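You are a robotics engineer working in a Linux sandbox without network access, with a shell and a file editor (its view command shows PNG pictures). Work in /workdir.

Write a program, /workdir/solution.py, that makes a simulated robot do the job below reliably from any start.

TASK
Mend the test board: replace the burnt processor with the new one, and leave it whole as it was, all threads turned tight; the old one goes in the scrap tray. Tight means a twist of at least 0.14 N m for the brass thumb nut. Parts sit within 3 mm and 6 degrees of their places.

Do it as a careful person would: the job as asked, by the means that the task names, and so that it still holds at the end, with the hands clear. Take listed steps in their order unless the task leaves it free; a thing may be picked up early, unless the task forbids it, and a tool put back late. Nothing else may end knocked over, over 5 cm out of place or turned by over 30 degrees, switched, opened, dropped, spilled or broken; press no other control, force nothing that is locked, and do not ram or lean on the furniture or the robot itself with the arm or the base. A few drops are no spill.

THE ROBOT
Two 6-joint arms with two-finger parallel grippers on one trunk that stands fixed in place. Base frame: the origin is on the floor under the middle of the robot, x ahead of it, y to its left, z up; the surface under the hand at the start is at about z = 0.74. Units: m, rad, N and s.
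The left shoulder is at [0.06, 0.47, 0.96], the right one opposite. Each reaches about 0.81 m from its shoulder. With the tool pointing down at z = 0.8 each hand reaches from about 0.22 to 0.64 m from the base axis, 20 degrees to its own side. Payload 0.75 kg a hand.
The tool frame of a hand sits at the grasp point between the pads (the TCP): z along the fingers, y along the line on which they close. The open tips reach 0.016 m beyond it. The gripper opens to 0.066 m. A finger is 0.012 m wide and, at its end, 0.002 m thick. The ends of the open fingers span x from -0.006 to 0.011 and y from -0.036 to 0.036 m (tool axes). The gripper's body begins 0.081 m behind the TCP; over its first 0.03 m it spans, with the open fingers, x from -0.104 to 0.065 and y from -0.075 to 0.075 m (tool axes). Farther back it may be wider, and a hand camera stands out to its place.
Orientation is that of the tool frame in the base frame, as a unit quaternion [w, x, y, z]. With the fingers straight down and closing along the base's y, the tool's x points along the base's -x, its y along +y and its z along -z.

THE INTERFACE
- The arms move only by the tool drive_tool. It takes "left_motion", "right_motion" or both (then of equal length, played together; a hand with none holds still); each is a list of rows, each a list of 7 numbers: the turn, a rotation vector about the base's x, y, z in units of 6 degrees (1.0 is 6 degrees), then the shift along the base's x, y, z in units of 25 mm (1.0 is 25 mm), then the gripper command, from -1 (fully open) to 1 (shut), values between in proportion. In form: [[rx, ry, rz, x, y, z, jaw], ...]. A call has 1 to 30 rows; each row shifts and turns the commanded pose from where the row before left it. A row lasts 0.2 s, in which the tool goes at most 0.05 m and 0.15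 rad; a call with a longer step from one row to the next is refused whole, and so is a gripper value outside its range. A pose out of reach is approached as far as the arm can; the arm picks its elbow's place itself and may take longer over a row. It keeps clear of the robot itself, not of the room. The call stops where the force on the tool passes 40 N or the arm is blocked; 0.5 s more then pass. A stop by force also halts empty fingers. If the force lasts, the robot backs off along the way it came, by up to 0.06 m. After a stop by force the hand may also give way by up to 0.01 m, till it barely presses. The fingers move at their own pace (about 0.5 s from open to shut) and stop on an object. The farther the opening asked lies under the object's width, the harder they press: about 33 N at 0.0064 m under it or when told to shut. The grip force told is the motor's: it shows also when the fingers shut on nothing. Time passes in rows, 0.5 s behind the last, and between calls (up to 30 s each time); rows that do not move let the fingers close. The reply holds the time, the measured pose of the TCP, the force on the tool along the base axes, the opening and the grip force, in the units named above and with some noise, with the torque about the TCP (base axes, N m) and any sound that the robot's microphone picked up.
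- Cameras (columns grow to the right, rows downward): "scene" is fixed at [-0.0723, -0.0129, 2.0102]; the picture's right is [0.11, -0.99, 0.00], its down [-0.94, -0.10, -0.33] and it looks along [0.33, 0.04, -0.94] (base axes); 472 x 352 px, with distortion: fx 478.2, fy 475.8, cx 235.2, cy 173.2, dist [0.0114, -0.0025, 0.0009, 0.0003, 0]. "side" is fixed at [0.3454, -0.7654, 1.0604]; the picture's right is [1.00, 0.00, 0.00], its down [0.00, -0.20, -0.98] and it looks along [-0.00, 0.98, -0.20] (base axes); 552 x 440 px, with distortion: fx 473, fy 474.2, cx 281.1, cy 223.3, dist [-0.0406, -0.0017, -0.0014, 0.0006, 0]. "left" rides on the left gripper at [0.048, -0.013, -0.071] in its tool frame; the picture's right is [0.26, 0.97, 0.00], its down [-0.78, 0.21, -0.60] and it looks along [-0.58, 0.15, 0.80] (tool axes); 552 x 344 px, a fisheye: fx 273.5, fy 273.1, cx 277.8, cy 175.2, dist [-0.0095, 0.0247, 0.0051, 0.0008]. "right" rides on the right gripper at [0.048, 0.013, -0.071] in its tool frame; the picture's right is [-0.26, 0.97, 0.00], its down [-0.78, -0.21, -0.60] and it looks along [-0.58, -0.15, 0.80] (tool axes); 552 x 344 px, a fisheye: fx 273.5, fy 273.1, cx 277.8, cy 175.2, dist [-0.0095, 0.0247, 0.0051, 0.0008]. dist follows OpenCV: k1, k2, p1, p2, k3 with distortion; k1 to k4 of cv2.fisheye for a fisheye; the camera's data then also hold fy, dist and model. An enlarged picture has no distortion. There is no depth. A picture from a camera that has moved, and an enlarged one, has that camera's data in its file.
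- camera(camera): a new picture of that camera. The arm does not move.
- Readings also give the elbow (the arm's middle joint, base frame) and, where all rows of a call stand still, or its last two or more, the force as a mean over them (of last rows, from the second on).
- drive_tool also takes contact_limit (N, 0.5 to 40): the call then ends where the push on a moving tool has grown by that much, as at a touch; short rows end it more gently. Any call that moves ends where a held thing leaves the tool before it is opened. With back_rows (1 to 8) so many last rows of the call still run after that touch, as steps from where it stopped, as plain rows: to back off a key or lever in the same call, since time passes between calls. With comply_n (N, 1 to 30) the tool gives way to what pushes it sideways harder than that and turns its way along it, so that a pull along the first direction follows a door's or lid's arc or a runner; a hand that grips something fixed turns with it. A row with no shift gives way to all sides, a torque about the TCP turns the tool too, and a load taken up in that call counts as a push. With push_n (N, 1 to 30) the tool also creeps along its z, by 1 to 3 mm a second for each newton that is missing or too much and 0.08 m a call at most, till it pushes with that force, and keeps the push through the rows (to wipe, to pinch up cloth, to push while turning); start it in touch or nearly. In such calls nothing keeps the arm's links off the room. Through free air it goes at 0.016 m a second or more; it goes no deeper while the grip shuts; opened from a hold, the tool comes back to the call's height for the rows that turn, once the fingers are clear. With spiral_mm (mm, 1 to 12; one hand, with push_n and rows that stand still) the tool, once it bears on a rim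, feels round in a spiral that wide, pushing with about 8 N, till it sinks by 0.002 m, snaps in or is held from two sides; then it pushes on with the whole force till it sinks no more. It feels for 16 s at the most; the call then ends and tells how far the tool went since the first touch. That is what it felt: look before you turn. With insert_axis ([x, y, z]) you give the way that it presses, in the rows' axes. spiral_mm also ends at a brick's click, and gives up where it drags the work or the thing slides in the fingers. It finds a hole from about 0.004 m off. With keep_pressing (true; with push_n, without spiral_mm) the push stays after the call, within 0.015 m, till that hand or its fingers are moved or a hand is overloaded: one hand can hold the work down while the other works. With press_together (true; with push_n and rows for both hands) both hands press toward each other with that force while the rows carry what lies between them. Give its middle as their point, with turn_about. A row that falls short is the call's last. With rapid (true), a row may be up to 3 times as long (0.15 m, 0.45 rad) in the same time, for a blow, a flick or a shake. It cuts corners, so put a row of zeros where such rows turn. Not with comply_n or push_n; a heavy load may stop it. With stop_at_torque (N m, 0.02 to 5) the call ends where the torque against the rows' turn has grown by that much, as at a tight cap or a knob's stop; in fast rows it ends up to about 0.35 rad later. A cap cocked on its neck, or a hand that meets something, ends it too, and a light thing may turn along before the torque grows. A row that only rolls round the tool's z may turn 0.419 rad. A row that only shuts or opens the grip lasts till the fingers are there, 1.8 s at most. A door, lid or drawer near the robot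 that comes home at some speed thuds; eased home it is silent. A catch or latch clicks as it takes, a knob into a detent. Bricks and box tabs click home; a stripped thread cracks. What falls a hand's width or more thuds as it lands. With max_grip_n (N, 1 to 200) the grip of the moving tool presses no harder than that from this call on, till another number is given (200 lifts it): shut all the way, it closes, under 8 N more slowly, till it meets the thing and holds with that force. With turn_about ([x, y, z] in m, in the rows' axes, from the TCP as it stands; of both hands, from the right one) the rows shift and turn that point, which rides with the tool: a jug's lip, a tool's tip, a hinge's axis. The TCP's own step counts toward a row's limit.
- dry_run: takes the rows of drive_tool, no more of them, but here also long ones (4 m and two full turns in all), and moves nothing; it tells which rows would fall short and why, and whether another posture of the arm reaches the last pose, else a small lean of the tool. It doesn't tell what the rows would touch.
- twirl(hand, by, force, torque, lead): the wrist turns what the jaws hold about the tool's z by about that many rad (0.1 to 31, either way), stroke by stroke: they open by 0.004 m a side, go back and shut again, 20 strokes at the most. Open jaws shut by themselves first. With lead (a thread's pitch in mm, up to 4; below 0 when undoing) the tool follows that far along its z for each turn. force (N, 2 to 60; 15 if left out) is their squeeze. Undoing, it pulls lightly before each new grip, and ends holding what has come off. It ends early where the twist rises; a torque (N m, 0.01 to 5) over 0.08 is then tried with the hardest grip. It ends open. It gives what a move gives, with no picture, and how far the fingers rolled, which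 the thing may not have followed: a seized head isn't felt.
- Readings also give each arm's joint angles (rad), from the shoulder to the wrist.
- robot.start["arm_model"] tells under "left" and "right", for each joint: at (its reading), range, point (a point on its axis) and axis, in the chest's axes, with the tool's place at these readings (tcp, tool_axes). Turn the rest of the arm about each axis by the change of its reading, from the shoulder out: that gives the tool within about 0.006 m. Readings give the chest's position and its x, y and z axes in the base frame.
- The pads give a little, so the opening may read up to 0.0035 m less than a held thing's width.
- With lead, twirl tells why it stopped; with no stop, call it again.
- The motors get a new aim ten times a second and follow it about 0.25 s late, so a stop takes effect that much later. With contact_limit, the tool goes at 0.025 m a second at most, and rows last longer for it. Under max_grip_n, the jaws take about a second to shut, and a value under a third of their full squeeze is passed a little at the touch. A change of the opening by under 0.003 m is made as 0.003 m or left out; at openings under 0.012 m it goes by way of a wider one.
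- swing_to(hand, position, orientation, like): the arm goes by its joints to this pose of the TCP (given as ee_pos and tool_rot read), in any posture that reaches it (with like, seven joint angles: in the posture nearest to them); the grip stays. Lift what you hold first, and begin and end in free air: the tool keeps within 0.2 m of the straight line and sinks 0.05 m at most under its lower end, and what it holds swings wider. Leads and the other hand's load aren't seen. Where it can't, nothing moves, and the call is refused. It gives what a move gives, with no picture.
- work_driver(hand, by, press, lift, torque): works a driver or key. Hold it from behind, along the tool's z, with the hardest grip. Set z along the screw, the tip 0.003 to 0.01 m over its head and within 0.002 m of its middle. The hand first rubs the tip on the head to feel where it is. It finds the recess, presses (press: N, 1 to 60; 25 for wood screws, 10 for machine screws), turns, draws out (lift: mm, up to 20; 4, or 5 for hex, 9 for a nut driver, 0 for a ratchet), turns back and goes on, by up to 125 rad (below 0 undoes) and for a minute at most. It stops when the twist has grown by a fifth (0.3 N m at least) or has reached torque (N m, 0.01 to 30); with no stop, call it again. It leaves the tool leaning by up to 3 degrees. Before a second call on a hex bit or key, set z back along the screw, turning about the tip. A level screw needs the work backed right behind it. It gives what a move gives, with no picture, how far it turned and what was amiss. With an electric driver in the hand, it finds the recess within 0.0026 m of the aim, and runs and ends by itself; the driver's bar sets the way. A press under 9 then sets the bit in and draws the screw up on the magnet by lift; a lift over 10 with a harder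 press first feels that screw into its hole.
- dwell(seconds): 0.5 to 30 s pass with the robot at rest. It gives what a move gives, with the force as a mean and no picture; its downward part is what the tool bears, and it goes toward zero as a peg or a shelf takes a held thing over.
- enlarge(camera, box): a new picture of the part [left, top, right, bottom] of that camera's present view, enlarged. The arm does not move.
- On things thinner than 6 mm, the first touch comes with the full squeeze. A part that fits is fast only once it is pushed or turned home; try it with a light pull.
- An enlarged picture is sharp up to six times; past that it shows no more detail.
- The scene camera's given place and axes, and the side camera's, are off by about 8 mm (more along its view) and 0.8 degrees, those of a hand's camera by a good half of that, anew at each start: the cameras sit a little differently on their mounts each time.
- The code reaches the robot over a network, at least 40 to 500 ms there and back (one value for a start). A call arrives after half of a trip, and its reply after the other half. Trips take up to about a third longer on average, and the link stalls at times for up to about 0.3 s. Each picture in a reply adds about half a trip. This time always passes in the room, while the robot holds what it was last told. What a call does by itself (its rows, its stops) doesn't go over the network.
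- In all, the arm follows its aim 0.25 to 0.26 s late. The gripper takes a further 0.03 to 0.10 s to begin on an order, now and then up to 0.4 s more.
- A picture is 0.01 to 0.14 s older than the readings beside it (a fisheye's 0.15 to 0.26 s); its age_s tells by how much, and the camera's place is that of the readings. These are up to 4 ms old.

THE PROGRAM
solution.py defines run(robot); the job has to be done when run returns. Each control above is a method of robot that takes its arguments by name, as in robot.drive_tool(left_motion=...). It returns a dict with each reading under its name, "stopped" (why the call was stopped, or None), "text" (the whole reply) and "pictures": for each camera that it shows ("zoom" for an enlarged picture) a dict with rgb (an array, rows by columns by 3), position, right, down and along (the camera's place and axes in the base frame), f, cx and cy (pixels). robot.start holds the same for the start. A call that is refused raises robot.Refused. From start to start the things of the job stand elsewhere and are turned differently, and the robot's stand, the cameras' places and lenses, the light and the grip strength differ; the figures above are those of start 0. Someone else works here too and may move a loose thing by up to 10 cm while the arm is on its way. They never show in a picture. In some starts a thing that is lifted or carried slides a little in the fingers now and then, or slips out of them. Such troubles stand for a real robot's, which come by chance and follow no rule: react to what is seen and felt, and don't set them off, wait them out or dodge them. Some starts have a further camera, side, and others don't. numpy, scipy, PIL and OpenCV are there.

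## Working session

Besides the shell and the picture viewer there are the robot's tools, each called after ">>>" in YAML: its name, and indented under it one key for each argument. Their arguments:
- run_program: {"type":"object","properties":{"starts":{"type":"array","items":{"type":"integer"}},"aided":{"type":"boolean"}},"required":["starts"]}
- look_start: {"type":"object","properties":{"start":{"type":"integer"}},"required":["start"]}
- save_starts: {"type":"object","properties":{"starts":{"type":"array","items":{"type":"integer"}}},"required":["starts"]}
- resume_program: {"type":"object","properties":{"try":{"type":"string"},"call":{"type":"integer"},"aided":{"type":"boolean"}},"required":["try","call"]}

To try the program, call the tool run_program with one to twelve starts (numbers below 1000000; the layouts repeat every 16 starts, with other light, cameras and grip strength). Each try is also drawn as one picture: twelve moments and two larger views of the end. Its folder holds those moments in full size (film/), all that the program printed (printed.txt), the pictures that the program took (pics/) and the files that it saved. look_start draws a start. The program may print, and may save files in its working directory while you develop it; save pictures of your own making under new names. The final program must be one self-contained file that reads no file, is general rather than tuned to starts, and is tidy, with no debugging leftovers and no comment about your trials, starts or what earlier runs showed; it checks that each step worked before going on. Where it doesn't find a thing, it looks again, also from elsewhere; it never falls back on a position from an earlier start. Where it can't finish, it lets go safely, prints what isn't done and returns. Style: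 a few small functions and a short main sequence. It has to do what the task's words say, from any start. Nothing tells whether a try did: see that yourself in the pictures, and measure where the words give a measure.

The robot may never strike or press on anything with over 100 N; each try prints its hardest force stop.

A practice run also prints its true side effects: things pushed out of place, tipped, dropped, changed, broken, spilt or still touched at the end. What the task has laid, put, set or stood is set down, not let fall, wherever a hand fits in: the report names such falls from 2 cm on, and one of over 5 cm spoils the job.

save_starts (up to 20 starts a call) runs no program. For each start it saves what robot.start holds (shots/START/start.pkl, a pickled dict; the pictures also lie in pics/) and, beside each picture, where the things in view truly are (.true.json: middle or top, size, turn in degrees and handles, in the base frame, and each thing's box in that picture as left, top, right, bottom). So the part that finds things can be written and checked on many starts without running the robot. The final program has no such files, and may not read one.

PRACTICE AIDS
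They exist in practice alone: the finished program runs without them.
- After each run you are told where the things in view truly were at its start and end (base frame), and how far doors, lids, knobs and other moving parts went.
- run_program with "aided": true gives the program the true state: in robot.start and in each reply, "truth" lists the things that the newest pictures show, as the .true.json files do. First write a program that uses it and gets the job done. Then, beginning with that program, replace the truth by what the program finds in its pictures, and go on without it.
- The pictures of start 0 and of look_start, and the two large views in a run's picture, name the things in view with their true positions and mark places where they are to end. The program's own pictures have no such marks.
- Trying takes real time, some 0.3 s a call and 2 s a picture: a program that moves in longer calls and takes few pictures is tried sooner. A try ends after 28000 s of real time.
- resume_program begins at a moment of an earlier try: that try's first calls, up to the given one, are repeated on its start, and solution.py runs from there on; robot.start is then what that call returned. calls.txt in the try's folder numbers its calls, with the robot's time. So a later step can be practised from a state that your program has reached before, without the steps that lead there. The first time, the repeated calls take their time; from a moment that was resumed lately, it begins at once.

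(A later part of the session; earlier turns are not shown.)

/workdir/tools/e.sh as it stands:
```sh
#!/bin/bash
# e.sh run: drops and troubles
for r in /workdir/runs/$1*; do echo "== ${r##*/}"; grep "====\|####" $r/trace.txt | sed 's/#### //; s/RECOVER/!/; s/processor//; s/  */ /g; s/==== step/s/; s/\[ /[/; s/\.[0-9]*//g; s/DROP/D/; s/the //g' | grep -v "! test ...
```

>>> run_program:
  starts: [269,271,289,270,290,278,284,283]
  aided: true

```text
start 269: the program ran to its end; ended at 2249 s after 1562 calls; force stops 0; side effects: none; picture: runs/081_start269/film.png
truly, at the start (base frame, m): new processor middle [0.278, -0.009, 0.755], turned -59.0 degrees; finned aluminium block middle [0.362, 0.212, 0.78], turned -90.0 degrees; black clamp bar middle [0.362, 0.212, 0.773], turned -90.0 degrees; brass thumb nut middle [0.362, 0.272, 0.788], turned -90.0 degrees; brass thumb nut middle [0.362, 0.152, 0.788], turned -90.0 degrees; rig scrap top [0.387, 0.012, 0.744], turned -90.0 degrees; scrap tray middle [0.387, 0.012, 0.751], turned -90.0 degrees; pink chip rest middle [0.278, -0.009, 0.746], turned -59.0 degrees; disk caddy middle [0.337, -0.163, 0.745], turned -87.0 degrees; test board leaflet middle [0.601, 0.12, 0.873], turned -84.0 degrees; pink chip rest middle [0.212, 0.417, 0.746], turned -90.0 degrees; black blower middle [0.217, -0.165, 0.745], turned -98.0 degrees; copper heat pipe middle [0.447, -0.258, 0.753], turned -90.0 degrees; swab tube middle [0.265, 0.607, 0.781], turned -90.0 degrees; pink cooler rest middle [0.447, -0.26, 0.748], turned -90.0 degrees; green swab lid middle [0.265, 0.663, 0.748], turned -90.0 degrees
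truly, at the end (base frame, m): new processor middle [0.28, 0.071, 0.742], turned -90.0 degrees; finned aluminium block middle [0.382, 0.404, 0.757], turned -90.0 degrees; black clamp bar middle [0.382, 0.403, 0.75], turned -90.0 degrees; brass thumb nut middle [0.281, 0.452, 0.75], turned 79.0 degrees; brass thumb nut middle [0.323, 0.401, 0.75], turned 74.0 degrees; burnt processor middle [0.38, 0.022, 0.746], turned -90.0 degrees; rig scrap top [0.387, 0.012, 0.744], turned -90.0 degrees; swab tube middle [0.265, 0.607, 0.781], turned -90.0 degrees; pink chip rest middle [0.212, 0.417, 0.746], turned -90.0 degrees; green swab lid middle [0.265, 0.663, 0.748], turned -90.0 degrees; yellow dusting brush middle [0.265, 0.72, 0.785], turned -90.0 degrees; blue main board middle [0.277, -0.31, 0.748], turned -88.0 degrees; orange spray cap middle [0.265, 0.775, 0.752], turned -90.0 degrees; right lid hinge middle [0.547, -0.365, 0.766], turned -85.0 degrees; white cleaning caddy middle [0.45, 0.74, 0.754], turned -90.0 degrees; pink cooler rest middle [0.447, -0.26, 0.748], turned -90.0 degrees
DONE

start 271: the program ran to its end; ended at 2370 s after 1556 calls; force stops 0; side effects: none; picture: runs/081_start271/film.png
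truly, at the start (base frame, m): new processor middle [0.283, -0.02, 0.755], turned -110.0 degrees; finned aluminium block middle [0.362, 0.212, 0.78], turned -90.0 degrees; black clamp bar middle [0.362, 0.212, 0.773], turned -90.0 degrees; brass thumb nut middle [0.362, 0.272, 0.788], turned -90.0 degrees; brass thumb nut middle [0.362, 0.152, 0.788], turned -90.0 degrees; rig scrap top [0.387, 0.012, 0.744], turned -90.0 degrees; scrap tray middle [0.387, 0.012, 0.751], turned -90.0 degrees; pink chip rest middle [0.283, -0.02, 0.746], turned -110.0 degrees; disk caddy middle [0.337, -0.163, 0.745], turned -87.0 degrees; black blower middle [0.217, -0.165, 0.745], turned -98.0 degrees; copper heat pipe middle [0.447, -0.258, 0.753], turned -90.0 degrees; pink chip rest middle [0.212, 0.417, 0.746], turned -90.0 degrees; pink cooler rest middle [0.447, -0.26, 0.748], turned -90.0 degrees; test board leaflet middle [0.665, 0.196, 0.873], turned -86.0 degrees; blue main board middle [0.277, -0.31, 0.748], turned -88.0 degrees; swab tube middle [0.265, 0.607, 0.781], turned -90.0 degrees
truly, at the end (base frame, m): new processor middle [0.274, 0.059, 0.742], turned -90.0 degrees; finned aluminium block middle [0.369, 0.412, 0.767], turned -91.0 degrees; black clamp bar middle [0.369, 0.445, 0.758], turned -90.0 degrees; brass thumb nut middle [0.301, 0.377, 0.75], turned 72.0 degrees; brass thumb nut middle [0.366, 0.376, 0.751], turned 76.0 degrees; burnt processor middle [0.376, 0.022, 0.746], turned -90.0 degrees; rig scrap top [0.387, 0.012, 0.744], turned -90.0 degrees; swab tube middle [0.265, 0.607, 0.781], turned -90.0 degrees; green swab lid middle [0.265, 0.663, 0.748], turned -90.0 degrees; pink chip rest middle [0.212, 0.417, 0.746], turned -90.0 degrees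; blue main board middle [0.277, -0.31, 0.748], turned -88.0 degrees; orange spray cap middle [0.265, 0.775, 0.752], turned -90.0 degrees; white cleaning caddy middle [0.45, 0.74, 0.754], turned -90.0 degrees; right lid hinge middle [0.547, -0.365, 0.766], turned -85.0 degrees; pink cooler rest middle [0.447, -0.26, 0.748], turned -90.0 degrees; copper heat pipe middle [0.447, -0.258, 0.753], turned -90.0 degrees
DONE

start 289: the program ran to its end; ended at 1239 s after 999 calls; force stops 0; side effects: rig nut a is still touched; picture: runs/081_start289/film.png
truly, at the start (base frame, m): new processor middle [0.31, 0.062, 0.755], turned -91.0 degrees; finned aluminium block middle [0.412, 0.212, 0.78], turned -90.0 degrees; black clamp bar middle [0.412, 0.212, 0.773], turned -90.0 degrees; brass thumb nut middle [0.412, 0.272, 0.788], turned -90.0 degrees; brass thumb nut middle [0.412, 0.152, 0.788], turned -90.0 degrees; rig scrap top [0.424, 0.036, 0.744], turned 24.0 degrees; pink chip rest middle [0.31, 0.062, 0.746], turned -91.0 degrees; scrap tray middle [0.424, 0.036, 0.751], turned 24.0 degrees; disk caddy middle [0.387, -0.163, 0.745], turned -87.0 degrees; black blower middle [0.267, -0.165, 0.745], turned -98.0 degrees; swab tube middle [0.315, 0.607, 0.781], turned -90.0 degrees; copper heat pipe middle [0.497, -0.258, 0.753], turned -90.0 degrees; test board leaflet middle [0.655, 0.116, 0.873], turned -88.0 degrees; pink chip rest middle [0.262, 0.417, 0.746], turned -90.0 degrees; pink cooler rest middle [0.497, -0.26, 0.748], turned -90.0 degrees; blue main board middle [0.327, -0.31, 0.748], turned -88.0 degrees
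truly, at the end (base frame, m): new processor middle [0.31, 0.062, 0.755], turned -91.0 degrees; finned aluminium block middle [0.412, 0.212, 0.78], turned -90.0 degrees; black clamp bar middle [0.412, 0.212, 0.774], turned -90.0 degrees; brass thumb nut middle [0.228, 0.32, 0.771], turned -60.0 degrees; brass thumb nut middle [0.343, 0.0, 0.75], turned 81.0 degrees; rig scrap top [0.424, 0.036, 0.744], turned 24.0 degrees; pink chip rest middle [0.262, 0.417, 0.746], turned -90.0 degrees; pink chip rest middle [0.31, 0.062, 0.746], turned -91.0 degrees; swab tube middle [0.315, 0.607, 0.781], turned -90.0 degrees; scrap tray middle [0.424, 0.036, 0.751], turned 24.0 degrees; blue main board middle [0.327, -0.31, 0.748], turned -88.0 degrees; green swab lid middle [0.315, 0.663, 0.748], turned -90.0 degrees; yellow dusting brush middle [0.315, 0.72, 0.785], turned -90.0 degrees; right lid hinge middle [0.597, -0.365, 0.766], turned -85.0 degrees; pink cooler rest middle [0.497, -0.26, 0.748], turned -90.0 degrees; copper heat pipe middle [0.497, -0.258, 0.753], turned -90.0 degrees
BUG Refused('it found no way there; nothing moved')
BUG Refused('it found no way there; nothing moved')
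BUG Refused('it found no way there; nothing moved')
BUG Refused('it found no way there; nothing moved')
FAILED Refused('it found no way there; nothing moved')

start 270: the program ran to its end; ended at 2499 s after 2395 calls; force stops 1, the hardest at 40 N; side effects: none; picture: runs/081_start270/film.png
truly, at the start (base frame, m): new processor middle [0.293, -0.105, 0.755], turned -56.0 degrees; finned aluminium block middle [0.412, 0.112, 0.78], turned -90.0 degrees; black clamp bar middle [0.412, 0.112, 0.773], turned -90.0 degrees; brass thumb nut middle [0.412, 0.172, 0.788], turned -90.0 degrees; brass thumb nut middle [0.412, 0.052, 0.788], turned -90.0 degrees; rig scrap top [0.437, -0.088, 0.744], turned -90.0 degrees; pink chip rest middle [0.293, -0.105, 0.746], turned -56.0 degrees; scrap tray middle [0.437, -0.088, 0.751], turned -90.0 degrees; disk caddy middle [0.387, -0.263, 0.745], turned -87.0 degrees; black blower middle [0.267, -0.265, 0.745], turned -98.0 degrees; swab tube middle [0.315, 0.507, 0.781], turned -90.0 degrees; pink chip rest middle [0.262, 0.317, 0.746], turned -90.0 degrees; copper heat pipe middle [0.497, -0.358, 0.753], turned -90.0 degrees; green swab lid middle [0.315, 0.563, 0.748], turned -90.0 degrees; test board leaflet middle [0.691, 0.093, 0.873], turned -109.0 degrees; yellow dusting brush middle [0.315, 0.62, 0.785], turned -90.0 degrees
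truly, at the end (base frame, m): new processor middle [0.268, 0.198, 0.742], turned -90.0 degrees; finned aluminium block middle [0.43, 0.302, 0.757], turned -90.0 degrees; black clamp bar middle [0.431, 0.301, 0.75], turned -90.0 degrees; brass thumb nut middle [0.288, 0.258, 0.75], turned 14.0 degrees; brass thumb nut middle [0.37, 0.297, 0.75], turned 75.0 degrees; burnt processor middle [0.431, -0.081, 0.746], turned -90.0 degrees; rig scrap top [0.437, -0.088, 0.744], turned -90.0 degrees; swab tube middle [0.315, 0.507, 0.781], turned -90.0 degrees; yellow dusting brush middle [0.315, 0.62, 0.785], turned -90.0 degrees; green swab lid middle [0.315, 0.563, 0.748], turned -90.0 degrees; blue main board middle [0.327, -0.41, 0.748], turned -88.0 degrees; orange spray cap middle [0.315, 0.675, 0.752], turned -90.0 degrees; blue spray bottle middle [0.315, 0.735, 0.793], turned -90.0 degrees; pink chip rest middle [0.262, 0.317, 0.746], turned -90.0 degrees; pink cooler rest middle [0.497, -0.36, 0.748], turned -90.0 degrees; black blower middle [0.267, -0.265, 0.745], turned -98.0 degrees
DONE

start 290: the program ran to its end; ended at 3186 s after 2448 calls; force stops 0; side effects: none; picture: runs/081_start290/film.png
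truly, at the start (base frame, m): new processor middle [0.342, 0.041, 0.755], turned -93.0 degrees; finned aluminium block middle [0.462, 0.212, 0.78], turned -90.0 degrees; black clamp bar middle [0.462, 0.212, 0.773], turned -90.0 degrees; brass thumb nut middle [0.462, 0.272, 0.788], turned -90.0 degrees; brass thumb nut middle [0.462, 0.152, 0.788], turned -90.0 degrees; rig scrap top [0.487, 0.012, 0.744], turned -90.0 degrees; pink chip rest middle [0.342, 0.041, 0.746], turned -93.0 degrees; scrap tray middle [0.487, 0.012, 0.751], turned -90.0 degrees; black blower middle [0.317, -0.165, 0.745], turned -98.0 degrees; disk caddy middle [0.437, -0.163, 0.745], turned -87.0 degrees; pink chip rest middle [0.312, 0.417, 0.746], turned -90.0 degrees; copper heat pipe middle [0.547, -0.258, 0.753], turned -90.0 degrees; swab tube middle [0.365, 0.607, 0.781], turned -90.0 degrees; blue main board middle [0.377, -0.31, 0.748], turned -88.0 degrees; test board leaflet middle [0.691, 0.194, 0.873], turned -91.0 degrees; pink cooler rest middle [0.547, -0.26, 0.748], turned -90.0 degrees
truly, at the end (base frame, m): new processor middle [0.468, 0.391, 0.742], turned -90.0 degrees; finned aluminium block middle [0.303, 0.253, 0.757], turned -90.0 degrees; black clamp bar middle [0.304, 0.252, 0.75], turned -90.0 degrees; brass thumb nut middle [0.339, 0.359, 0.75], turned 76.0 degrees; brass thumb nut middle [0.335, 0.122, 0.75], turned 75.0 degrees; burnt processor middle [0.481, 0.022, 0.746], turned -91.0 degrees; rig scrap top [0.487, 0.012, 0.744], turned -90.0 degrees; swab tube middle [0.365, 0.607, 0.781], turned -90.0 degrees; pink chip rest middle [0.312, 0.417, 0.746], turned -90.0 degrees; green swab lid middle [0.365, 0.663, 0.748], turned -90.0 degrees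; yellow dusting brush middle [0.365, 0.72, 0.785], turned -90.0 degrees; blue main board middle [0.377, -0.31, 0.748], turned -88.0 degrees; orange spray cap middle [0.365, 0.775, 0.752], turned -90.0 degrees; blue spray bottle middle [0.365, 0.835, 0.793], turned -90.0 degrees
DONE

start 278: the program ran to its end; ended at 4073 s after 2870 calls; force stops 0; side effects: none; picture: runs/081_start278/film.png
truly, at the start (base frame, m): new processor middle [0.311, -0.234, 0.755], turned -104.0 degrees; finned aluminium block middle [0.462, -0.038, 0.78], turned -90.0 degrees; black clamp bar middle [0.462, -0.038, 0.773], turned -90.0 degrees; brass thumb nut middle [0.462, 0.022, 0.788], turned -90.0 degrees; brass thumb nut middle [0.462, -0.098, 0.788], turned -90.0 degrees; rig scrap top [0.457, -0.213, 0.744], turned -103.0 degrees; pink chip rest middle [0.311, -0.234, 0.746], turned -104.0 degrees; scrap tray middle [0.457, -0.213, 0.751], turned -103.0 degrees; pink chip rest middle [0.312, 0.167, 0.746], turned -90.0 degrees; black blower middle [0.317, -0.415, 0.745], turned -98.0 degrees; disk caddy middle [0.437, -0.413, 0.745], turned -87.0 degrees; swab tube middle [0.365, 0.357, 0.781], turned -90.0 degrees; copper heat pipe middle [0.547, -0.508, 0.753], turned -90.0 degrees; blue main board middle [0.377, -0.56, 0.748], turned -88.0 degrees
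truly, at the end (base frame, m): new processor middle [0.374, -0.18, 0.742], turned -90.0 degrees; finned aluminium block middle [0.304, 0.002, 0.757], turned -90.0 degrees; black clamp bar middle [0.304, 0.006, 0.75], turned -89.0 degrees; brass thumb nut middle [0.405, 0.103, 0.75], turned 102.0 degrees; brass thumb nut middle [0.274, -0.106, 0.75], turned 75.0 degrees; burnt processor middle [0.449, -0.22, 0.746], turned -102.0 degrees; rig scrap top [0.457, -0.213, 0.744], turned -103.0 degrees; yellow dusting brush middle [0.365, 0.47, 0.785], turned -90.0 degrees; blue spray bottle middle [0.365, 0.585, 0.793], turned -90.0 degrees; orange spray cap middle [0.365, 0.525, 0.752], turned -90.0 degrees; blue main board middle [0.377, -0.56, 0.748], turned -88.0 degrees; swab tube middle [0.365, 0.357, 0.781], turned -90.0 degrees; green swab lid middle [0.365, 0.413, 0.748], turned -90.0 degrees; black blower middle [0.317, -0.415, 0.745], turned -98.0 degrees; disk caddy middle [0.437, -0.413, 0.745], turned -87.0 degrees; copper heat pipe middle [0.547, -0.508, 0.753], turned -90.0 degrees
DONE

start 284: the program ran to its end; ended at 2576 s after 2469 calls; force stops 0; side effects: none; picture: runs/081_start284/film.png
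truly, at the start (base frame, m): new processor middle [0.323, -0.138, 0.755], turned -119.0 degrees; finned aluminium block middle [0.412, 0.112, 0.78], turned -90.0 degrees; black clamp bar middle [0.412, 0.112, 0.773], turned -90.0 degrees; brass thumb nut middle [0.412, 0.172, 0.788], turned -90.0 degrees; brass thumb nut middle [0.412, 0.052, 0.788], turned -90.0 degrees; rig scrap top [0.437, -0.088, 0.744], turned -90.0 degrees; pink chip rest middle [0.323, -0.138, 0.746], turned -119.0 degrees; scrap tray middle [0.437, -0.088, 0.751], turned -90.0 degrees; disk caddy middle [0.387, -0.263, 0.745], turned -87.0 degrees; black blower middle [0.267, -0.265, 0.745], turned -98.0 degrees; pink chip rest middle [0.262, 0.317, 0.746], turned -90.0 degrees; copper heat pipe middle [0.497, -0.358, 0.753], turned -90.0 degrees; pink cooler rest middle [0.497, -0.36, 0.748], turned -90.0 degrees; blue main board middle [0.327, -0.41, 0.748], turned -88.0 degrees; swab tube middle [0.315, 0.507, 0.781], turned -90.0 degrees; test board leaflet middle [0.735, -0.022, 0.873], turned -88.0 degrees
truly, at the end (base frame, m): new processor middle [0.4, 0.279, 0.742], turned -90.0 degrees; finned aluminium block middle [0.257, 0.124, 0.757], turned -90.0 degrees; black clamp bar middle [0.258, 0.123, 0.75], turned -89.0 degrees; brass thumb nut middle [0.329, 0.257, 0.75], turned 70.0 degrees; brass thumb nut middle [0.265, 0.215, 0.75], turned 73.0 degrees; burnt processor middle [0.43, -0.08, 0.746], turned -91.0 degrees; rig scrap top [0.437, -0.088, 0.744], turned -90.0 degrees; swab tube middle [0.315, 0.507, 0.781], turned -90.0 degrees; yellow dusting brush middle [0.315, 0.62, 0.785], turned -90.0 degrees; green swab lid middle [0.315, 0.563, 0.748], turned -90.0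 degrees; blue main board middle [0.327, -0.41, 0.748], turned -88.0 degrees; orange spray cap middle [0.315, 0.675, 0.752], turned -90.0 degrees; blue spray bottle middle [0.315, 0.735, 0.793], turned -90.0 degrees; pink chip rest middle [0.262, 0.317, 0.746], turned -90.0 degrees; pink cooler rest middle [0.497, -0.36, 0.748], turned -90.0 degrees; black blower middle [0.267, -0.265, 0.745], turned -98.0 degrees
DONE

start 283: the program ran to its end; ended at 2717 s after 2398 calls; force stops 0; side effects: none; picture: runs/081_start283/film.png
truly, at the start (base frame, m): new processor middle [0.302, 0.016, 0.755], turned -81.0 degrees; finned aluminium block middle [0.462, 0.062, 0.78], turned -90.0 degrees; black clamp bar middle [0.462, 0.062, 0.773], turned -90.0 degrees; brass thumb nut middle [0.462, 0.122, 0.788], turned -90.0 degrees; brass thumb nut middle [0.462, 0.002, 0.788], turned -90.0 degrees; rig scrap top [0.487, -0.138, 0.744], turned -90.0 degrees; scrap tray middle [0.487, -0.138, 0.751], turned -90.0 degrees; disk caddy middle [0.437, -0.313, 0.745], turned -87.0 degrees; black blower middle [0.317, -0.315, 0.745], turned -98.0 degrees; pink chip rest middle [0.302, 0.016, 0.746], turned -81.0 degrees; test board leaflet middle [0.693, -0.077, 0.873], turned -91.0 degrees; pink chip rest middle [0.312, 0.267, 0.746], turned -90.0 degrees; copper heat pipe middle [0.547, -0.408, 0.753], turned -90.0 degrees; pink cooler rest middle [0.547, -0.41, 0.748], turned -90.0 degrees; blue main board middle [0.377, -0.46, 0.748], turned -88.0 degrees; swab tube middle [0.365, 0.457, 0.781], turned -90.0 degrees
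truly, at the end (base frame, m): new processor middle [0.452, 0.298, 0.742], turned -90.0 degrees; finned aluminium block middle [0.305, 0.139, 0.757], turned -90.0 degrees; black clamp bar middle [0.306, 0.136, 0.75], turned -90.0 degrees; brass thumb nut middle [0.38, 0.207, 0.75], turned -100.0 degrees; brass thumb nut middle [0.318, -0.131, 0.75], turned 73.0 degrees; burnt processor middle [0.473, -0.145, 0.746], turned -91.0 degrees; rig scrap top [0.487, -0.138, 0.744], turned -90.0 degrees; yellow dusting brush middle [0.365, 0.57, 0.785], turned -90.0 degrees; swab tube middle [0.365, 0.457, 0.781], turned -90.0 degrees; green swab lid middle [0.365, 0.513, 0.748], turned -90.0 degrees; orange spray cap middle [0.365, 0.625, 0.752], turned -90.0 degrees; blue main board middle [0.377, -0.46, 0.748], turned -88.0 degrees; blue spray bottle middle [0.365, 0.685, 0.793], turned -90.0 degrees; black blower middle [0.317, -0.315, 0.745], turned -98.0 degrees; pink chip rest middle [0.312, 0.267, 0.746], turned -90.0 degrees; disk caddy middle [0.437, -0.313, 0.745], turned -87.0 degrees
DONE
```

```bash
cd /workdir && tools/e.sh 081 170 | head -120
```

```text
== 081_start269

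s20 414 ! left nut is not as it should be
s20 560 D left nut T:(-85,186,0 y227 t180) (-97,-157,0 y166 t0)
s21 852 END True T:(-83,147,0 y163 t0) (-97,-157,0 y166 t0)
s22 940 ! right nut is not as it should be
s221081 D right nut T:(-81,240,0 y169 t0) (-40,188,0 y225 t180)
s231185 ! right nut is not as it should be
s231378 END True T:(-81,240,0 y169 t0) (-39,189,0 y164 t0)
s241500 ! there is no room to turn new over+++++++++
s241510 D new T:(-84,-221,13 y31 t0)
s251562 END True T:(-82,-141,0 y0 t0)
== 081_start270

s20 329 ! left nut is not as it should be
s20 395 D left nut T:(-105,144,0 y109 t180) (-74,-135,0 y163 t0)
s21 491 ! stopped in row 1 (left hand): force on tool passed its limit at 40 N (readings are from 
s21 597 ! left nut is not as it should be
s21 794 END True T:(-124,146,0 y104 t0) (-74,-135,0 y163 t0)
s22 879 ! right nut is not as it should be
s221011 D right nut T:(-124,146,0 y104 t0) (-63,143,0 y226 t180)
s231118 ! right nut is not as it should be
s231308 END True T:(-124,146,0 y104 t0) (-42,185,0 y165 t0)
s41419 ! burnt is not as it should be
s241605 ! stopped in row 9 (left hand): held thing left tool; commanded pose is now measured o
s241706 ! something is in way at new ++++++++
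s242348 D new T:(-83,207,0 y255 t0)
s252395 END True T:(-144,86,0 y0 t0)
== 081_start271

s20 438 ! left nut is not as it should be
s20 578 D left nut T:(-66,205,0 y254 t180) (-89,-163,0 y169 t0)
s21 868 END True T:(-61,165,0 y162 t0) (-89,-163,0 y169 t0)
s22 952 ! right nut is not as it should be
s221085 D right nut T:(-61,165,0 y162 t0) (0,208,0 y224 t180)
s231365 END True T:(-61,165,0 y162 t0) (3,164,0 y168 t0)
s31410 ! finned block is not as it should be
s241498 ! there is no room to turn new over+++++++++
s241508 D new T:(-79,-232,13 y-20 t0)
s251556 END True T:(-88,-153,0 y0 t0)
== 081_start278

s1 186 ! stopped in row 8 (left hand): held thing left tool; commanded pose is now measured o
s1 240 ! something is in way at left nut
s1 297 ! stopped in row 9 (left hand): held thing left tool; commanded pose is now measured o
s20 590 D left nut T:(-104,144,0 y245 t180) (-75,-145,0 y162 t0)
s21 635 ! stopped in row 5 (left hand): held thing left tool; commanded pose is now measured o
s21 658 ! left nut is not as it should be
s21 955 END True T:(-57,141,0 y192 t0) (-75,-145,0 y162 t0)
s221043 ! right nut is not as it should be
s221176 D right nut T:(-57,141,0 y192 t0) (-169,-84,0 y-65 t180)
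s231219 ! still over+++++
s231688 ! right nut is not as it should be
s231854 ! stopped in row 5 (right hand): held thing left tool; commanded pose is now measured 
s231916 END True T:(-57,141,0 y192 t0) (-188,-68,0 y165 t0)
s242120 ! something is in way at new +++
s242413 ! stopped in row 5 (right hand): held thing left tool; commanded pose is now measured 
s242492 ! something is in way at new ++++
s242821 D new T:(-170,-108,0 y105 t0)
s252870 END True T:(-88,-142,0 y0 t0)
== 081_start283

s20 430 ! left nut is not as it should be+
s20 587 D left nut T:(-85,185,0 y50 t180) (-59,-149,0 y147 t0)
s21 870 END True T:(-82,145,0 y-10 t0) (-59,-149,0 y147 t0)
s22 964 ! right nut is not as it should be
s221097 D right nut T:(-82,145,0 y-10 t0) (-104,-187,0 y140 t180)
s231384 END True T:(-82,145,0 y-10 t0) (-144,-193,0 y163 t0)
s241643 ! something is in way at new +++++++++
s242347 D new T:(-85,249,0 y210 t0)
s252398 END True T:(-10,236,0 y0 t0)
== 081_start284

s20 412 ! left nut is not as it should be
s20 550 D left nut T:(-84,144,0 y225 t180) (-69,-135,0 y159 t0)
s21 655 ! left nut is not as it should be
s21 858 END True T:(-83,145,0 y160 t0) (-69,-135,0 y159 t0)
s22 949 ! right nut is not as it should be
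s221085 D right nut T:(-83,145,0 y160 t0) (-146,103,0 y239 t180)
s231194 ! right nut is not as it should be
s231393 END True T:(-83,145,0 y160 t0) (-147,103,0 y163 t0)
s31425 ! stopped in row 5 (left hand): held thing left tool; commanded pose is now measured o
s241655 ! stopped in row 10 (left hand): held thing left tool; commanded pose is now measured 
s241704 ! stopped in row 6 (left hand): held thing left tool; commanded pose is now measured o
s241792 ! something is in way at new +++++
s242301 D new T:(-6,260,0 y30 t180)
s252469 END True T:(-12,167,0 y0 t0)
== 081_start289

s20 415 ! left nut is not as it should be
s20 558 D left nut T:(-146,80,0 y254 t180) (-69,-212,0 y171 t0)
s21 693 ! left nut is not as it should be
s21 736 ! something is in way at left nut++++
s21 986 ! it found no way there; nothing moved
s21 ok = jobpersist(lambda: right(job, part, hand)); jobclear_view(); jobrobotcamera(camera='scene'); tr('END', ok, true_of(partname))
s21 988 ! it found no way there; nothing moved++
s21 ok = jobpersist(lambda: right(job, part, hand)); jobclear_view(); jobrobotcamera(camera='scene'); tr('END', ok, true_of(partname))
== 081_start290

s20 403 ! left nut is not as it should be
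s20 533 D left nut T:(-83,145,0 y226 t180) (-57,-150,0 y160 t0)
s21 825 END True T:(-123,147,0 y166 t0) (-57,-150,0 y160 t0)
s22 981 ! right nut is not as it should be
s221113 D right nut T:(-123,147,0 y166 t0) (-63,-234,0 y30 t180)
s231466 END True T:(-123,147,0 y166 t0) (-127,-90,0 y165 t0)
s241668 ! something is in way at new +++++++++
s242401 D new T:(0,248,0 y240 t0)
s252448 END True T:(6,179,0 y0 t0)
```

```bash
cd /workdir && cat src/c_arm.py
```

```text
# ---------------------------------------------------------------- the arms

JOINTS = [0, 1, 3, 4, 5, 6]
STRAIGHT_ELBOW = 0.196
STEADY_ELBOW = 0.65  # stretched farther than this, the arm follows its command badly


class Arm:
    """One arm: its joints' readings, their errors, and moves that allow for friction."""

    def __init__(self, robot, side, bench):
        self.robot, self.side, self.bench = robot, side, bench
        self.sign = 1 if side == "left" else -1
        model, chest = robot.start["arm_model"][side], np.array(robot.start["chest position"])
        self.mirror = np.array([self.sign, 1, 1, self.sign, 1, self.sign])
        self.zero = np.array(model["at"])[JOINTS] * self.mirror
        self.points = np.array(model["point"])[JOINTS] + chest
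        self.axes = np.array([a / norm(a) for a in np.array(model["axis"])[JOINTS]]) * self.mirror[:, None]
        self.limits = np.array(model["range"])[JOINTS] + np.outer([5, 1, 5, 5, 5, 6], (0.01, -0.01))
        self.limits[2, 0] = STEADY_ELBOW
        self.home = frame_of_axes(model["tcp"] + chest, model["tool_axes"])
        self.lens = View(robot.start["pictures"][side])
        self.mount = inv(self.home) @ self.lens.pose
        self.gain = 1.0
        self.rest = self.out_of_sight(np.array(robot.start["pictures"]["scene"]["position"]))
        self.error = np.zeros(15)
        self.doubt = np.diag(np.r_[np.array([1.2, 1.2, 1.5, 2.5, 2.5, 4]) * DEG, np.array([20, 20, 4]) * MM,
                                   np.array([1.5, 1, 0.01]) * MM, np.array([0.5, 0.5, 0.01]) * DEG] ** 2)
        self.aim = None
        self.bias = np.zeros((2, 6))
        self.opening = OPEN
        self.read(robot.start)
        self.last_seen = self.joints
        self.ready = False

    def read(self, reply):
        self.reply = reply
        self.width = reply[self.side + "_grip_width"]
        turn = Rotation.from_quat(np.roll(reply[self.side + "_tool_rot"], -1)).as_rotvec()
        self.joints = self.descend_on(frame(reply[self.side + "_ee_pos"], turn),
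                                      np.array(reply[self.side + "_joint angles"])[JOINTS] * self.mirror)[0]

    def chain(self, joints):
        """The tool's pose in the base frame, and how it turns and shifts with each joint."""
        pose, axes, points = np.eye(4), [], []
        for axis, point, angle in zip(self.axes, self.points, joints - self.zero):
            axes.append(pose[:3, :3] @ axis)
            points.append(carry(pose, point))
            link = frame(turn=axis * angle)
            link[:3, 3] = point - link[:3, :3] @ point
            pose = pose @ link
        pose = pose @ self.home
        return pose, np.c_[axes, np.cross(axes, pose[:3, 3] - points)].T

    def pose(self, joints=None, error=None):
        """Where the tool truly is, in the board's frame."""
        joints = self.joints if joints is None else joints
        error = self.error if error is None else error
        flange = self.bench.base @ self.chain(joints + error[:6])[0]
        return nudged(flange, error[6:9]) @ frame(error[9:12], error[12:])

    def descend_on(self, goal, joints):
        """Joint angles that bring the chain to a pose in the base frame, and the miss that is left."""
        for _ in range(25):
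            pose, jacobian = self.chain(joints)
            miss = gap(goal, pose)
            if norm(miss) < 2e-6:
                break
            step = np.linalg.solve(jacobian.T @ jacobian + 1e-5 * np.eye(6), jacobian.T @ miss)
            joints = joints + step / max(1, abs(step[:5]).max() / 0.4)
            joints[2] = max(joints[2], STRAIGHT_ELBOW + 0.05)
        return joints, norm(miss)

    def exact(self, goal):
        """The readings at which the tool truly has this pose, or None if it is out of reach."""
        goal = inv(self.bench.base) @ nudged(goal @ inv(frame(self.error[9:12], self.error[12:])), -self.error[6:9])
        offset = goal[:2, 3] - self.points[0, :2]
        joints, miss = self.descend_on(goal, np.array([-np.arctan2(offset[1], offset[0]), 0.5, 1.4, 0, 1.3, 0]))
        joints -= self.error[:6]
        joints[5] = np.clip(wrapped(joints[5]), *self.limits[5])
        inside = (joints >= self.limits[:, 0]).all() and (joints <= self.limits[:, 1]).all()
        return joints if inside and miss < 1e-4 else None

    def distance(self, places):
        return norm((places - carry(self.bench.base, self.points[0]))[..., :2], axis=-1)

    def outward(self, pose):
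        away = pose[:3, 3] - carry(self.bench.base, self.points[0])
        return away * (1, 1, 0) / norm(away[:2])

    def leaning(self, goal, lean, depth=TIP):
        """The goal, leaning outward about the point that lies so deep beyond the TCP."""
        pivot = frame((0, 0, depth))
        return nudged(goal @ pivot, turn=np.cross(self.outward(goal), (0, 0, lean))) @ inv(pivot)

    def lean_for(self, goal, depth=TIP):
        """The least lean with which the goal is within reach."""
        def reaches(lean):
            return self.exact(self.leaning(goal, lean, depth)) is not None

        least, most = 0.0, next(filter(reaches, np.radians([0, 1, 4, 10, 20, 30, 40])), np.inf)
        while 0.05 * DEG < most - least < np.inf:
            lean = (least + most) / 2
            least, most = (least, lean) if reaches(lean) else (lean, most)
        return most

    def reaching(self, goal, depth=TIP):
        lean = self.lean_for(goal, depth)
        if lean == np.inf:
            raise Trouble(f"the {self.side} arm does not reach its goal")
        return self.leaning(goal, lean, depth)

    def clearance(self, pose, width):
        """How far the gripper stays from the arm's column and the platform on which it stands."""
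        points = carry(self.chain(self.exact(pose))[0], gripper(width))
        above = np.maximum(points[:, 0] - PLATFORM_FRONT, points[:, 2] - PLATFORM_TOP)
        return np.minimum(above, norm((points - self.points[0])[:, :2], axis=1) - COLUMN).min()

    def solve(self, goal):
        return self.exact(self.reaching(goal))

    def lead(self, joints, way=0):
        """The command at which the joints come to rest at these angles, when they arrive going this way."""
        reach = norm(self.chain(joints)[0][:2, 3] - self.points[0, :2])
        back, forth = self.bias + 1e-3 * np.array([[-2.2, -72 * reach, -13, -2.2, -3.8, -3],
                                                   [2.2, -8 * reach, 0, 2.2, 3.8, 3]])
        return joints + (back + forth) / 2 + way * (forth - back) / 2

    def swing(self, aim):
        """Go by the joints; unlike the rows, this names the command outright."""
        pose = self.chain(aim)[0]
        self.read(self.robot.swing_to(hand=self.side, position=pose[:3, 3].tolist(),
                                      orientation=np.roll(Rotation.from_matrix(pose[:3, :3]).as_quat(), 1).tolist(),
                                      like=np.insert(aim * self.mirror, 2, 0).tolist()))
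        self.aim = self.joints if self.reply["stopped"] else aim

    def settle(self):
        """Aim anew at where the arm is."""
        self.swing(self.lead(self.joints))

    def drive(self, aims):
        """Send joint commands as rows."""
        jaw = float(np.clip(1 - 2 * self.opening / OPEN, -1, 1))
        poses = [self.chain(aim)[0] for aim in (self.aim, *aims)]
        steps = [gap(after, before) / np.repeat([6 * DEG, 0.025], 3) for before, after in zip(poses, poses[1:])]
        rows = []
        for step, before, after in zip(steps, (self.aim, *aims), aims):
            count = int(max(norm(step[:3]) / (1.4 if (after - before)[:5].any() else 3.8), norm(step[3:]) / 1.9)) + 1
            rows += [[*(step / count).tolist(), jaw]] * count
        for first in range(0, len(rows), 30):
            self.read(self.robot.drive_tool(**{self.side + "_motion": rows[first:first + 30]}))
            stopped = self.reply["stopped"]
            if stopped:
                self.aim = self.joints
                self.settle()
                raise Trouble(stopped)
        self.aim = aims[-1]

    def play(self, path):
        """Drive through joint waypoints, each joint aimed past its point by what its friction holds back."""
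        at, way, aims = self.joints, np.zeros(6), []
        for joints in path:
            moving = abs(joints - at) > 0.0006
            way, at = np.where(moving, np.sign(joints - at), way), np.where(moving, joints, at)
            aims.append(self.lead(joints, way))
        self.drive(aims)

    def line(self, goal, stride):
        """Poses along a straight line from here to the goal."""
        start, end = self.pose(), self.solve(goal)
        shift = goal[:3, 3] - start[:3, 3]
        count = int(max(norm(shift) / stride, abs(end - self.joints).max() / min(5 * stride, 0.1)) + 1)
        poses = []
        for share in np.arange(count) / count:
            poses.append(self.pose(self.joints + share * (end - self.joints)))
            poses[-1][:3, 3] = start[:3, 3] + share * shift
        return poses + [goal]

    def move(self, goal, stride=0.02):
        self.play([self.solve(pose) for pose in self.line(goal, stride)[1:]])

    def travel(self, goal, stride=0.03):
        """A long move; its rows let the command drift, so it is named anew at the end."""
        self.move(goal, stride)
        self.settle()

    def grip(self, opening):
        self.opening = opening
        self.drive([self.aim])

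    def roll(self, angle, step=0.35):
        """Turn the last joint alone to this angle."""
        count = int(abs(angle - self.aim[5]) / step) + 1
        self.drive(np.linspace(self.aim, np.r_[self.aim[:5], angle], count + 1)[1:])

    def relax(self, share=0.3):
        """Bring the command of the three big joints back within their friction, so they neither press nor creep."""
        low, high = (self.lead(self.joints, way * np.array([1, share, 0.8, 0, 0, 0])) for way in (-1, 1))
        aim = np.r_[np.clip(self.aim, low, high)[:3], self.aim[3:]]
        if abs(aim - self.aim).max() > 0.003:
            self.drive([aim])

    def trim(self, goal, across=0.6 * MM, up=2 * MM):
        """Take up what friction has left of a move, by the elbow and the wrist alone unless that tilts the tool."""
        end = self.solve(goal)
        goal = self.pose(end)
        self.relax()
        for _ in range(12):
            miss = gap(goal, self.pose())
            step = self.steering(miss, abs(miss[5]) > up)
            if norm(gap(goal, self.pose(self.joints + step))[:3]) > 1.3 * DEG:
                change = end - self.joints
                self.play([end])
                self.bias += 0.4 * np.clip(end - self.joints, -0.008, 0.008) * [change < -0.002, change > 0.002]
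                self.relax()
            elif norm(miss[3:5]) < across and abs(miss[5]) <= up:
                return
            else:
                self.drive([self.aim + 0.8 * step])
            if abs(self.aim - self.joints)[3:5].max() > 0.045:
                raise Trouble(f"the {self.side} hand is held back")

    def steering(self, miss, with_height=False):
        """The turns of the wrist's joints that take up a miss sideways, and of the elbow for the height."""
        first, last = (2, 6) if with_height else (3, 5)
        jacobian = self.chain(self.joints)[1][2:last, first:]
        return np.r_[np.zeros(first), np.linalg.solve(jacobian, (miss * (0, 0, 0.5, 1, 1, 1))[2:last])]

    def sink(self, goal, way=UP, press=3 * MM):
        """Go down along a line toward a pose in short steps, until it is reached or the hand bears on something."""
        plan, steer, lags = self.joints, np.zeros(6), [0.0, 0.0]
        while self.pose()[2, 3] > goal[2, 3] + MM:
            lag, height = lags[-1] - np.median(lags), self.pose()[2, 3]
            if lag > 3 * press or lag > press and self.reply[self.side + "_force"][2] > 5:
                return
            step = np.linalg.solve(self.chain(plan)[1], np.r_[0, 0, 0, -2 * MM * way / way[2]])
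            plan = plan + step
            self.drive([self.lead(plan, np.sign(np.round(step / 0.0006))) + steer])
            lags.append(self.pose()[2, 3] - self.pose(plan)[2, 3])
            if self.pose()[2, 3] < height - MM:
                steer += 0.7 * self.steering(gap(at_height(goal, self.pose()[2, 3], way), self.pose()))
            else:
                steer[3:] -= step[3:]

    def snap(self, box=None):
        """A picture from the hand, whole or enlarged, placed by the arm's present error."""
        if box is None:
            view = View(self.robot.camera(camera=self.side)["pictures"][self.side], self.gain)
        else:
            view = View(self.robot.enlarge(camera=self.side, box=box)["pictures"]["zoom"], self.gain)
        view.pose = self.pose() @ self.mount
        return view

    def box_round(self, points):
        self.lens.pose = self.pose() @ self.mount
        return self.lens.box_round(points)

    def locate(self):
        """Correct the arm's error by the board's print; tells whether the print was seen."""
        self.read(self.robot.dwell(seconds=0.5))
        box = self.box_round(carry(upright(0, 0, PCB), cuboid(0.19, 0.19, 0, 0)))
        view = self.snap(box if max(box[2] - box[0], box[3] - box[1]) < 260 else None)
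        travel = np.minimum(abs(self.joints - self.last_seen), 1.0)
        drift = 0.001 + 0.006 * travel[:5].max() + 0.005 * travel
        self.doubt += np.diag(np.r_[drift, [0.2 * MM] * 3, np.zeros(6)] ** 2)
        self.last_seen = self.joints
        weight, start = np.linalg.cholesky(inv(self.doubt)).T, self.error
        pixel = view.focus[0] / self.lens.focus[0]

        def misses(error):
            offsets = view.project(pairs[0], self.pose(error=error) @ self.mount) - pairs[1]
            return np.r_[softened(offsets.ravel() / pixel, 0.5) / 0.6, weight @ (error - start)]

        for reach in (150 if self.doubt[6, 6] > 2e-4 else 30, 8, 3):
            pairs = match_print(view, self.bench.known, reach)
            if pairs is None:
                self.error = start
                return False
            fit = least_squares(misses, self.error, x_scale=0.01)
            self.error = fit.x
            view.pose = self.pose() @ self.mount
        self.doubt = inv(fit.jac.T @ fit.jac)
        return True

    def find_fingers(self):
        """Learn how the camera sits on the hand from the fingertips' outline at two openings."""
        shots = []
        for opening in (0.02, 0.055):
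            self.grip(opening)
            view = self.snap([150, 40, 400, 240])
            shots += [(view, finger(self.width, side)) for side in (-1, 1)]
        scores = [-blurred(view.rgb.max(-1), 1.0) for view, _ in shots]

        def mounted(x):
            return frame(guess + x[:3], x[3:]) @ self.mount

        for guess in sorted(product((0, -8 * MM, 8 * MM), repeat=3), key=norm):
            x, match = fit_outlines(scores, lambda x: [view.project(corners, mounted(x)) for view, corners in shots],
                                    np.r_[[5 * MM] * 3, [0.15 * DEG] * 3], (45, 30, 20, 12, 6, 3, 2))
            if match > 0.48:
                self.mount = mounted(x)
                return True
        return False

    def out_of_sight(self, camera):
        """A pose in the base frame at which the arm does not hide the bench from the fixed camera."""
        sight = WORKPLACE - camera

        def aside(pose):
            rays = carry(pose, np.outer(np.linspace(0, -0.25, 6), UP)) - camera
            return min(np.min(norm(np.cross(rays, sight), axis=1) / norm(rays, axis=1)), 0.44)

        return max((upright(*self.points[0, :2], 0, bearing * DEG * self.sign) @ downward(0.245, 0, 1.02)
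                    for bearing in (12, -80, 50)), key=aside)

    def resting_place(self):
        return self.bench.base @ self.rest

    def calibrate(self):
        """Tie the camera to the fingers, and the joints' readings to the board."""
        shoulder = carry(self.bench.base, self.points[0])[:2]
        facing = np.arctan2(-shoulder[1], -shoulder[0])

        def look_from(distance, height, turn):
            x, y = shoulder * max(distance / norm(shoulder), 1 - 0.56 / norm(shoulder))
            self.travel(downward(x, y, height, facing + turn))
            return True

        if not any(look_from(distance, 0.88, 0) and self.find_fingers() for distance in (0.22, 0.17, 0.27)):
            raise Trouble(f"the {self.side} camera does not see its fingers")
        self.opening = OPEN
        if not any([look_from(0.035, 0.91, turn) and self.locate() for turn in (0, -1.5, 1.5)]):
            raise Trouble(f"the {self.side} camera does not see the board")
        self.gain = self.gain * self.snap().balance()
        self.ready = True
```

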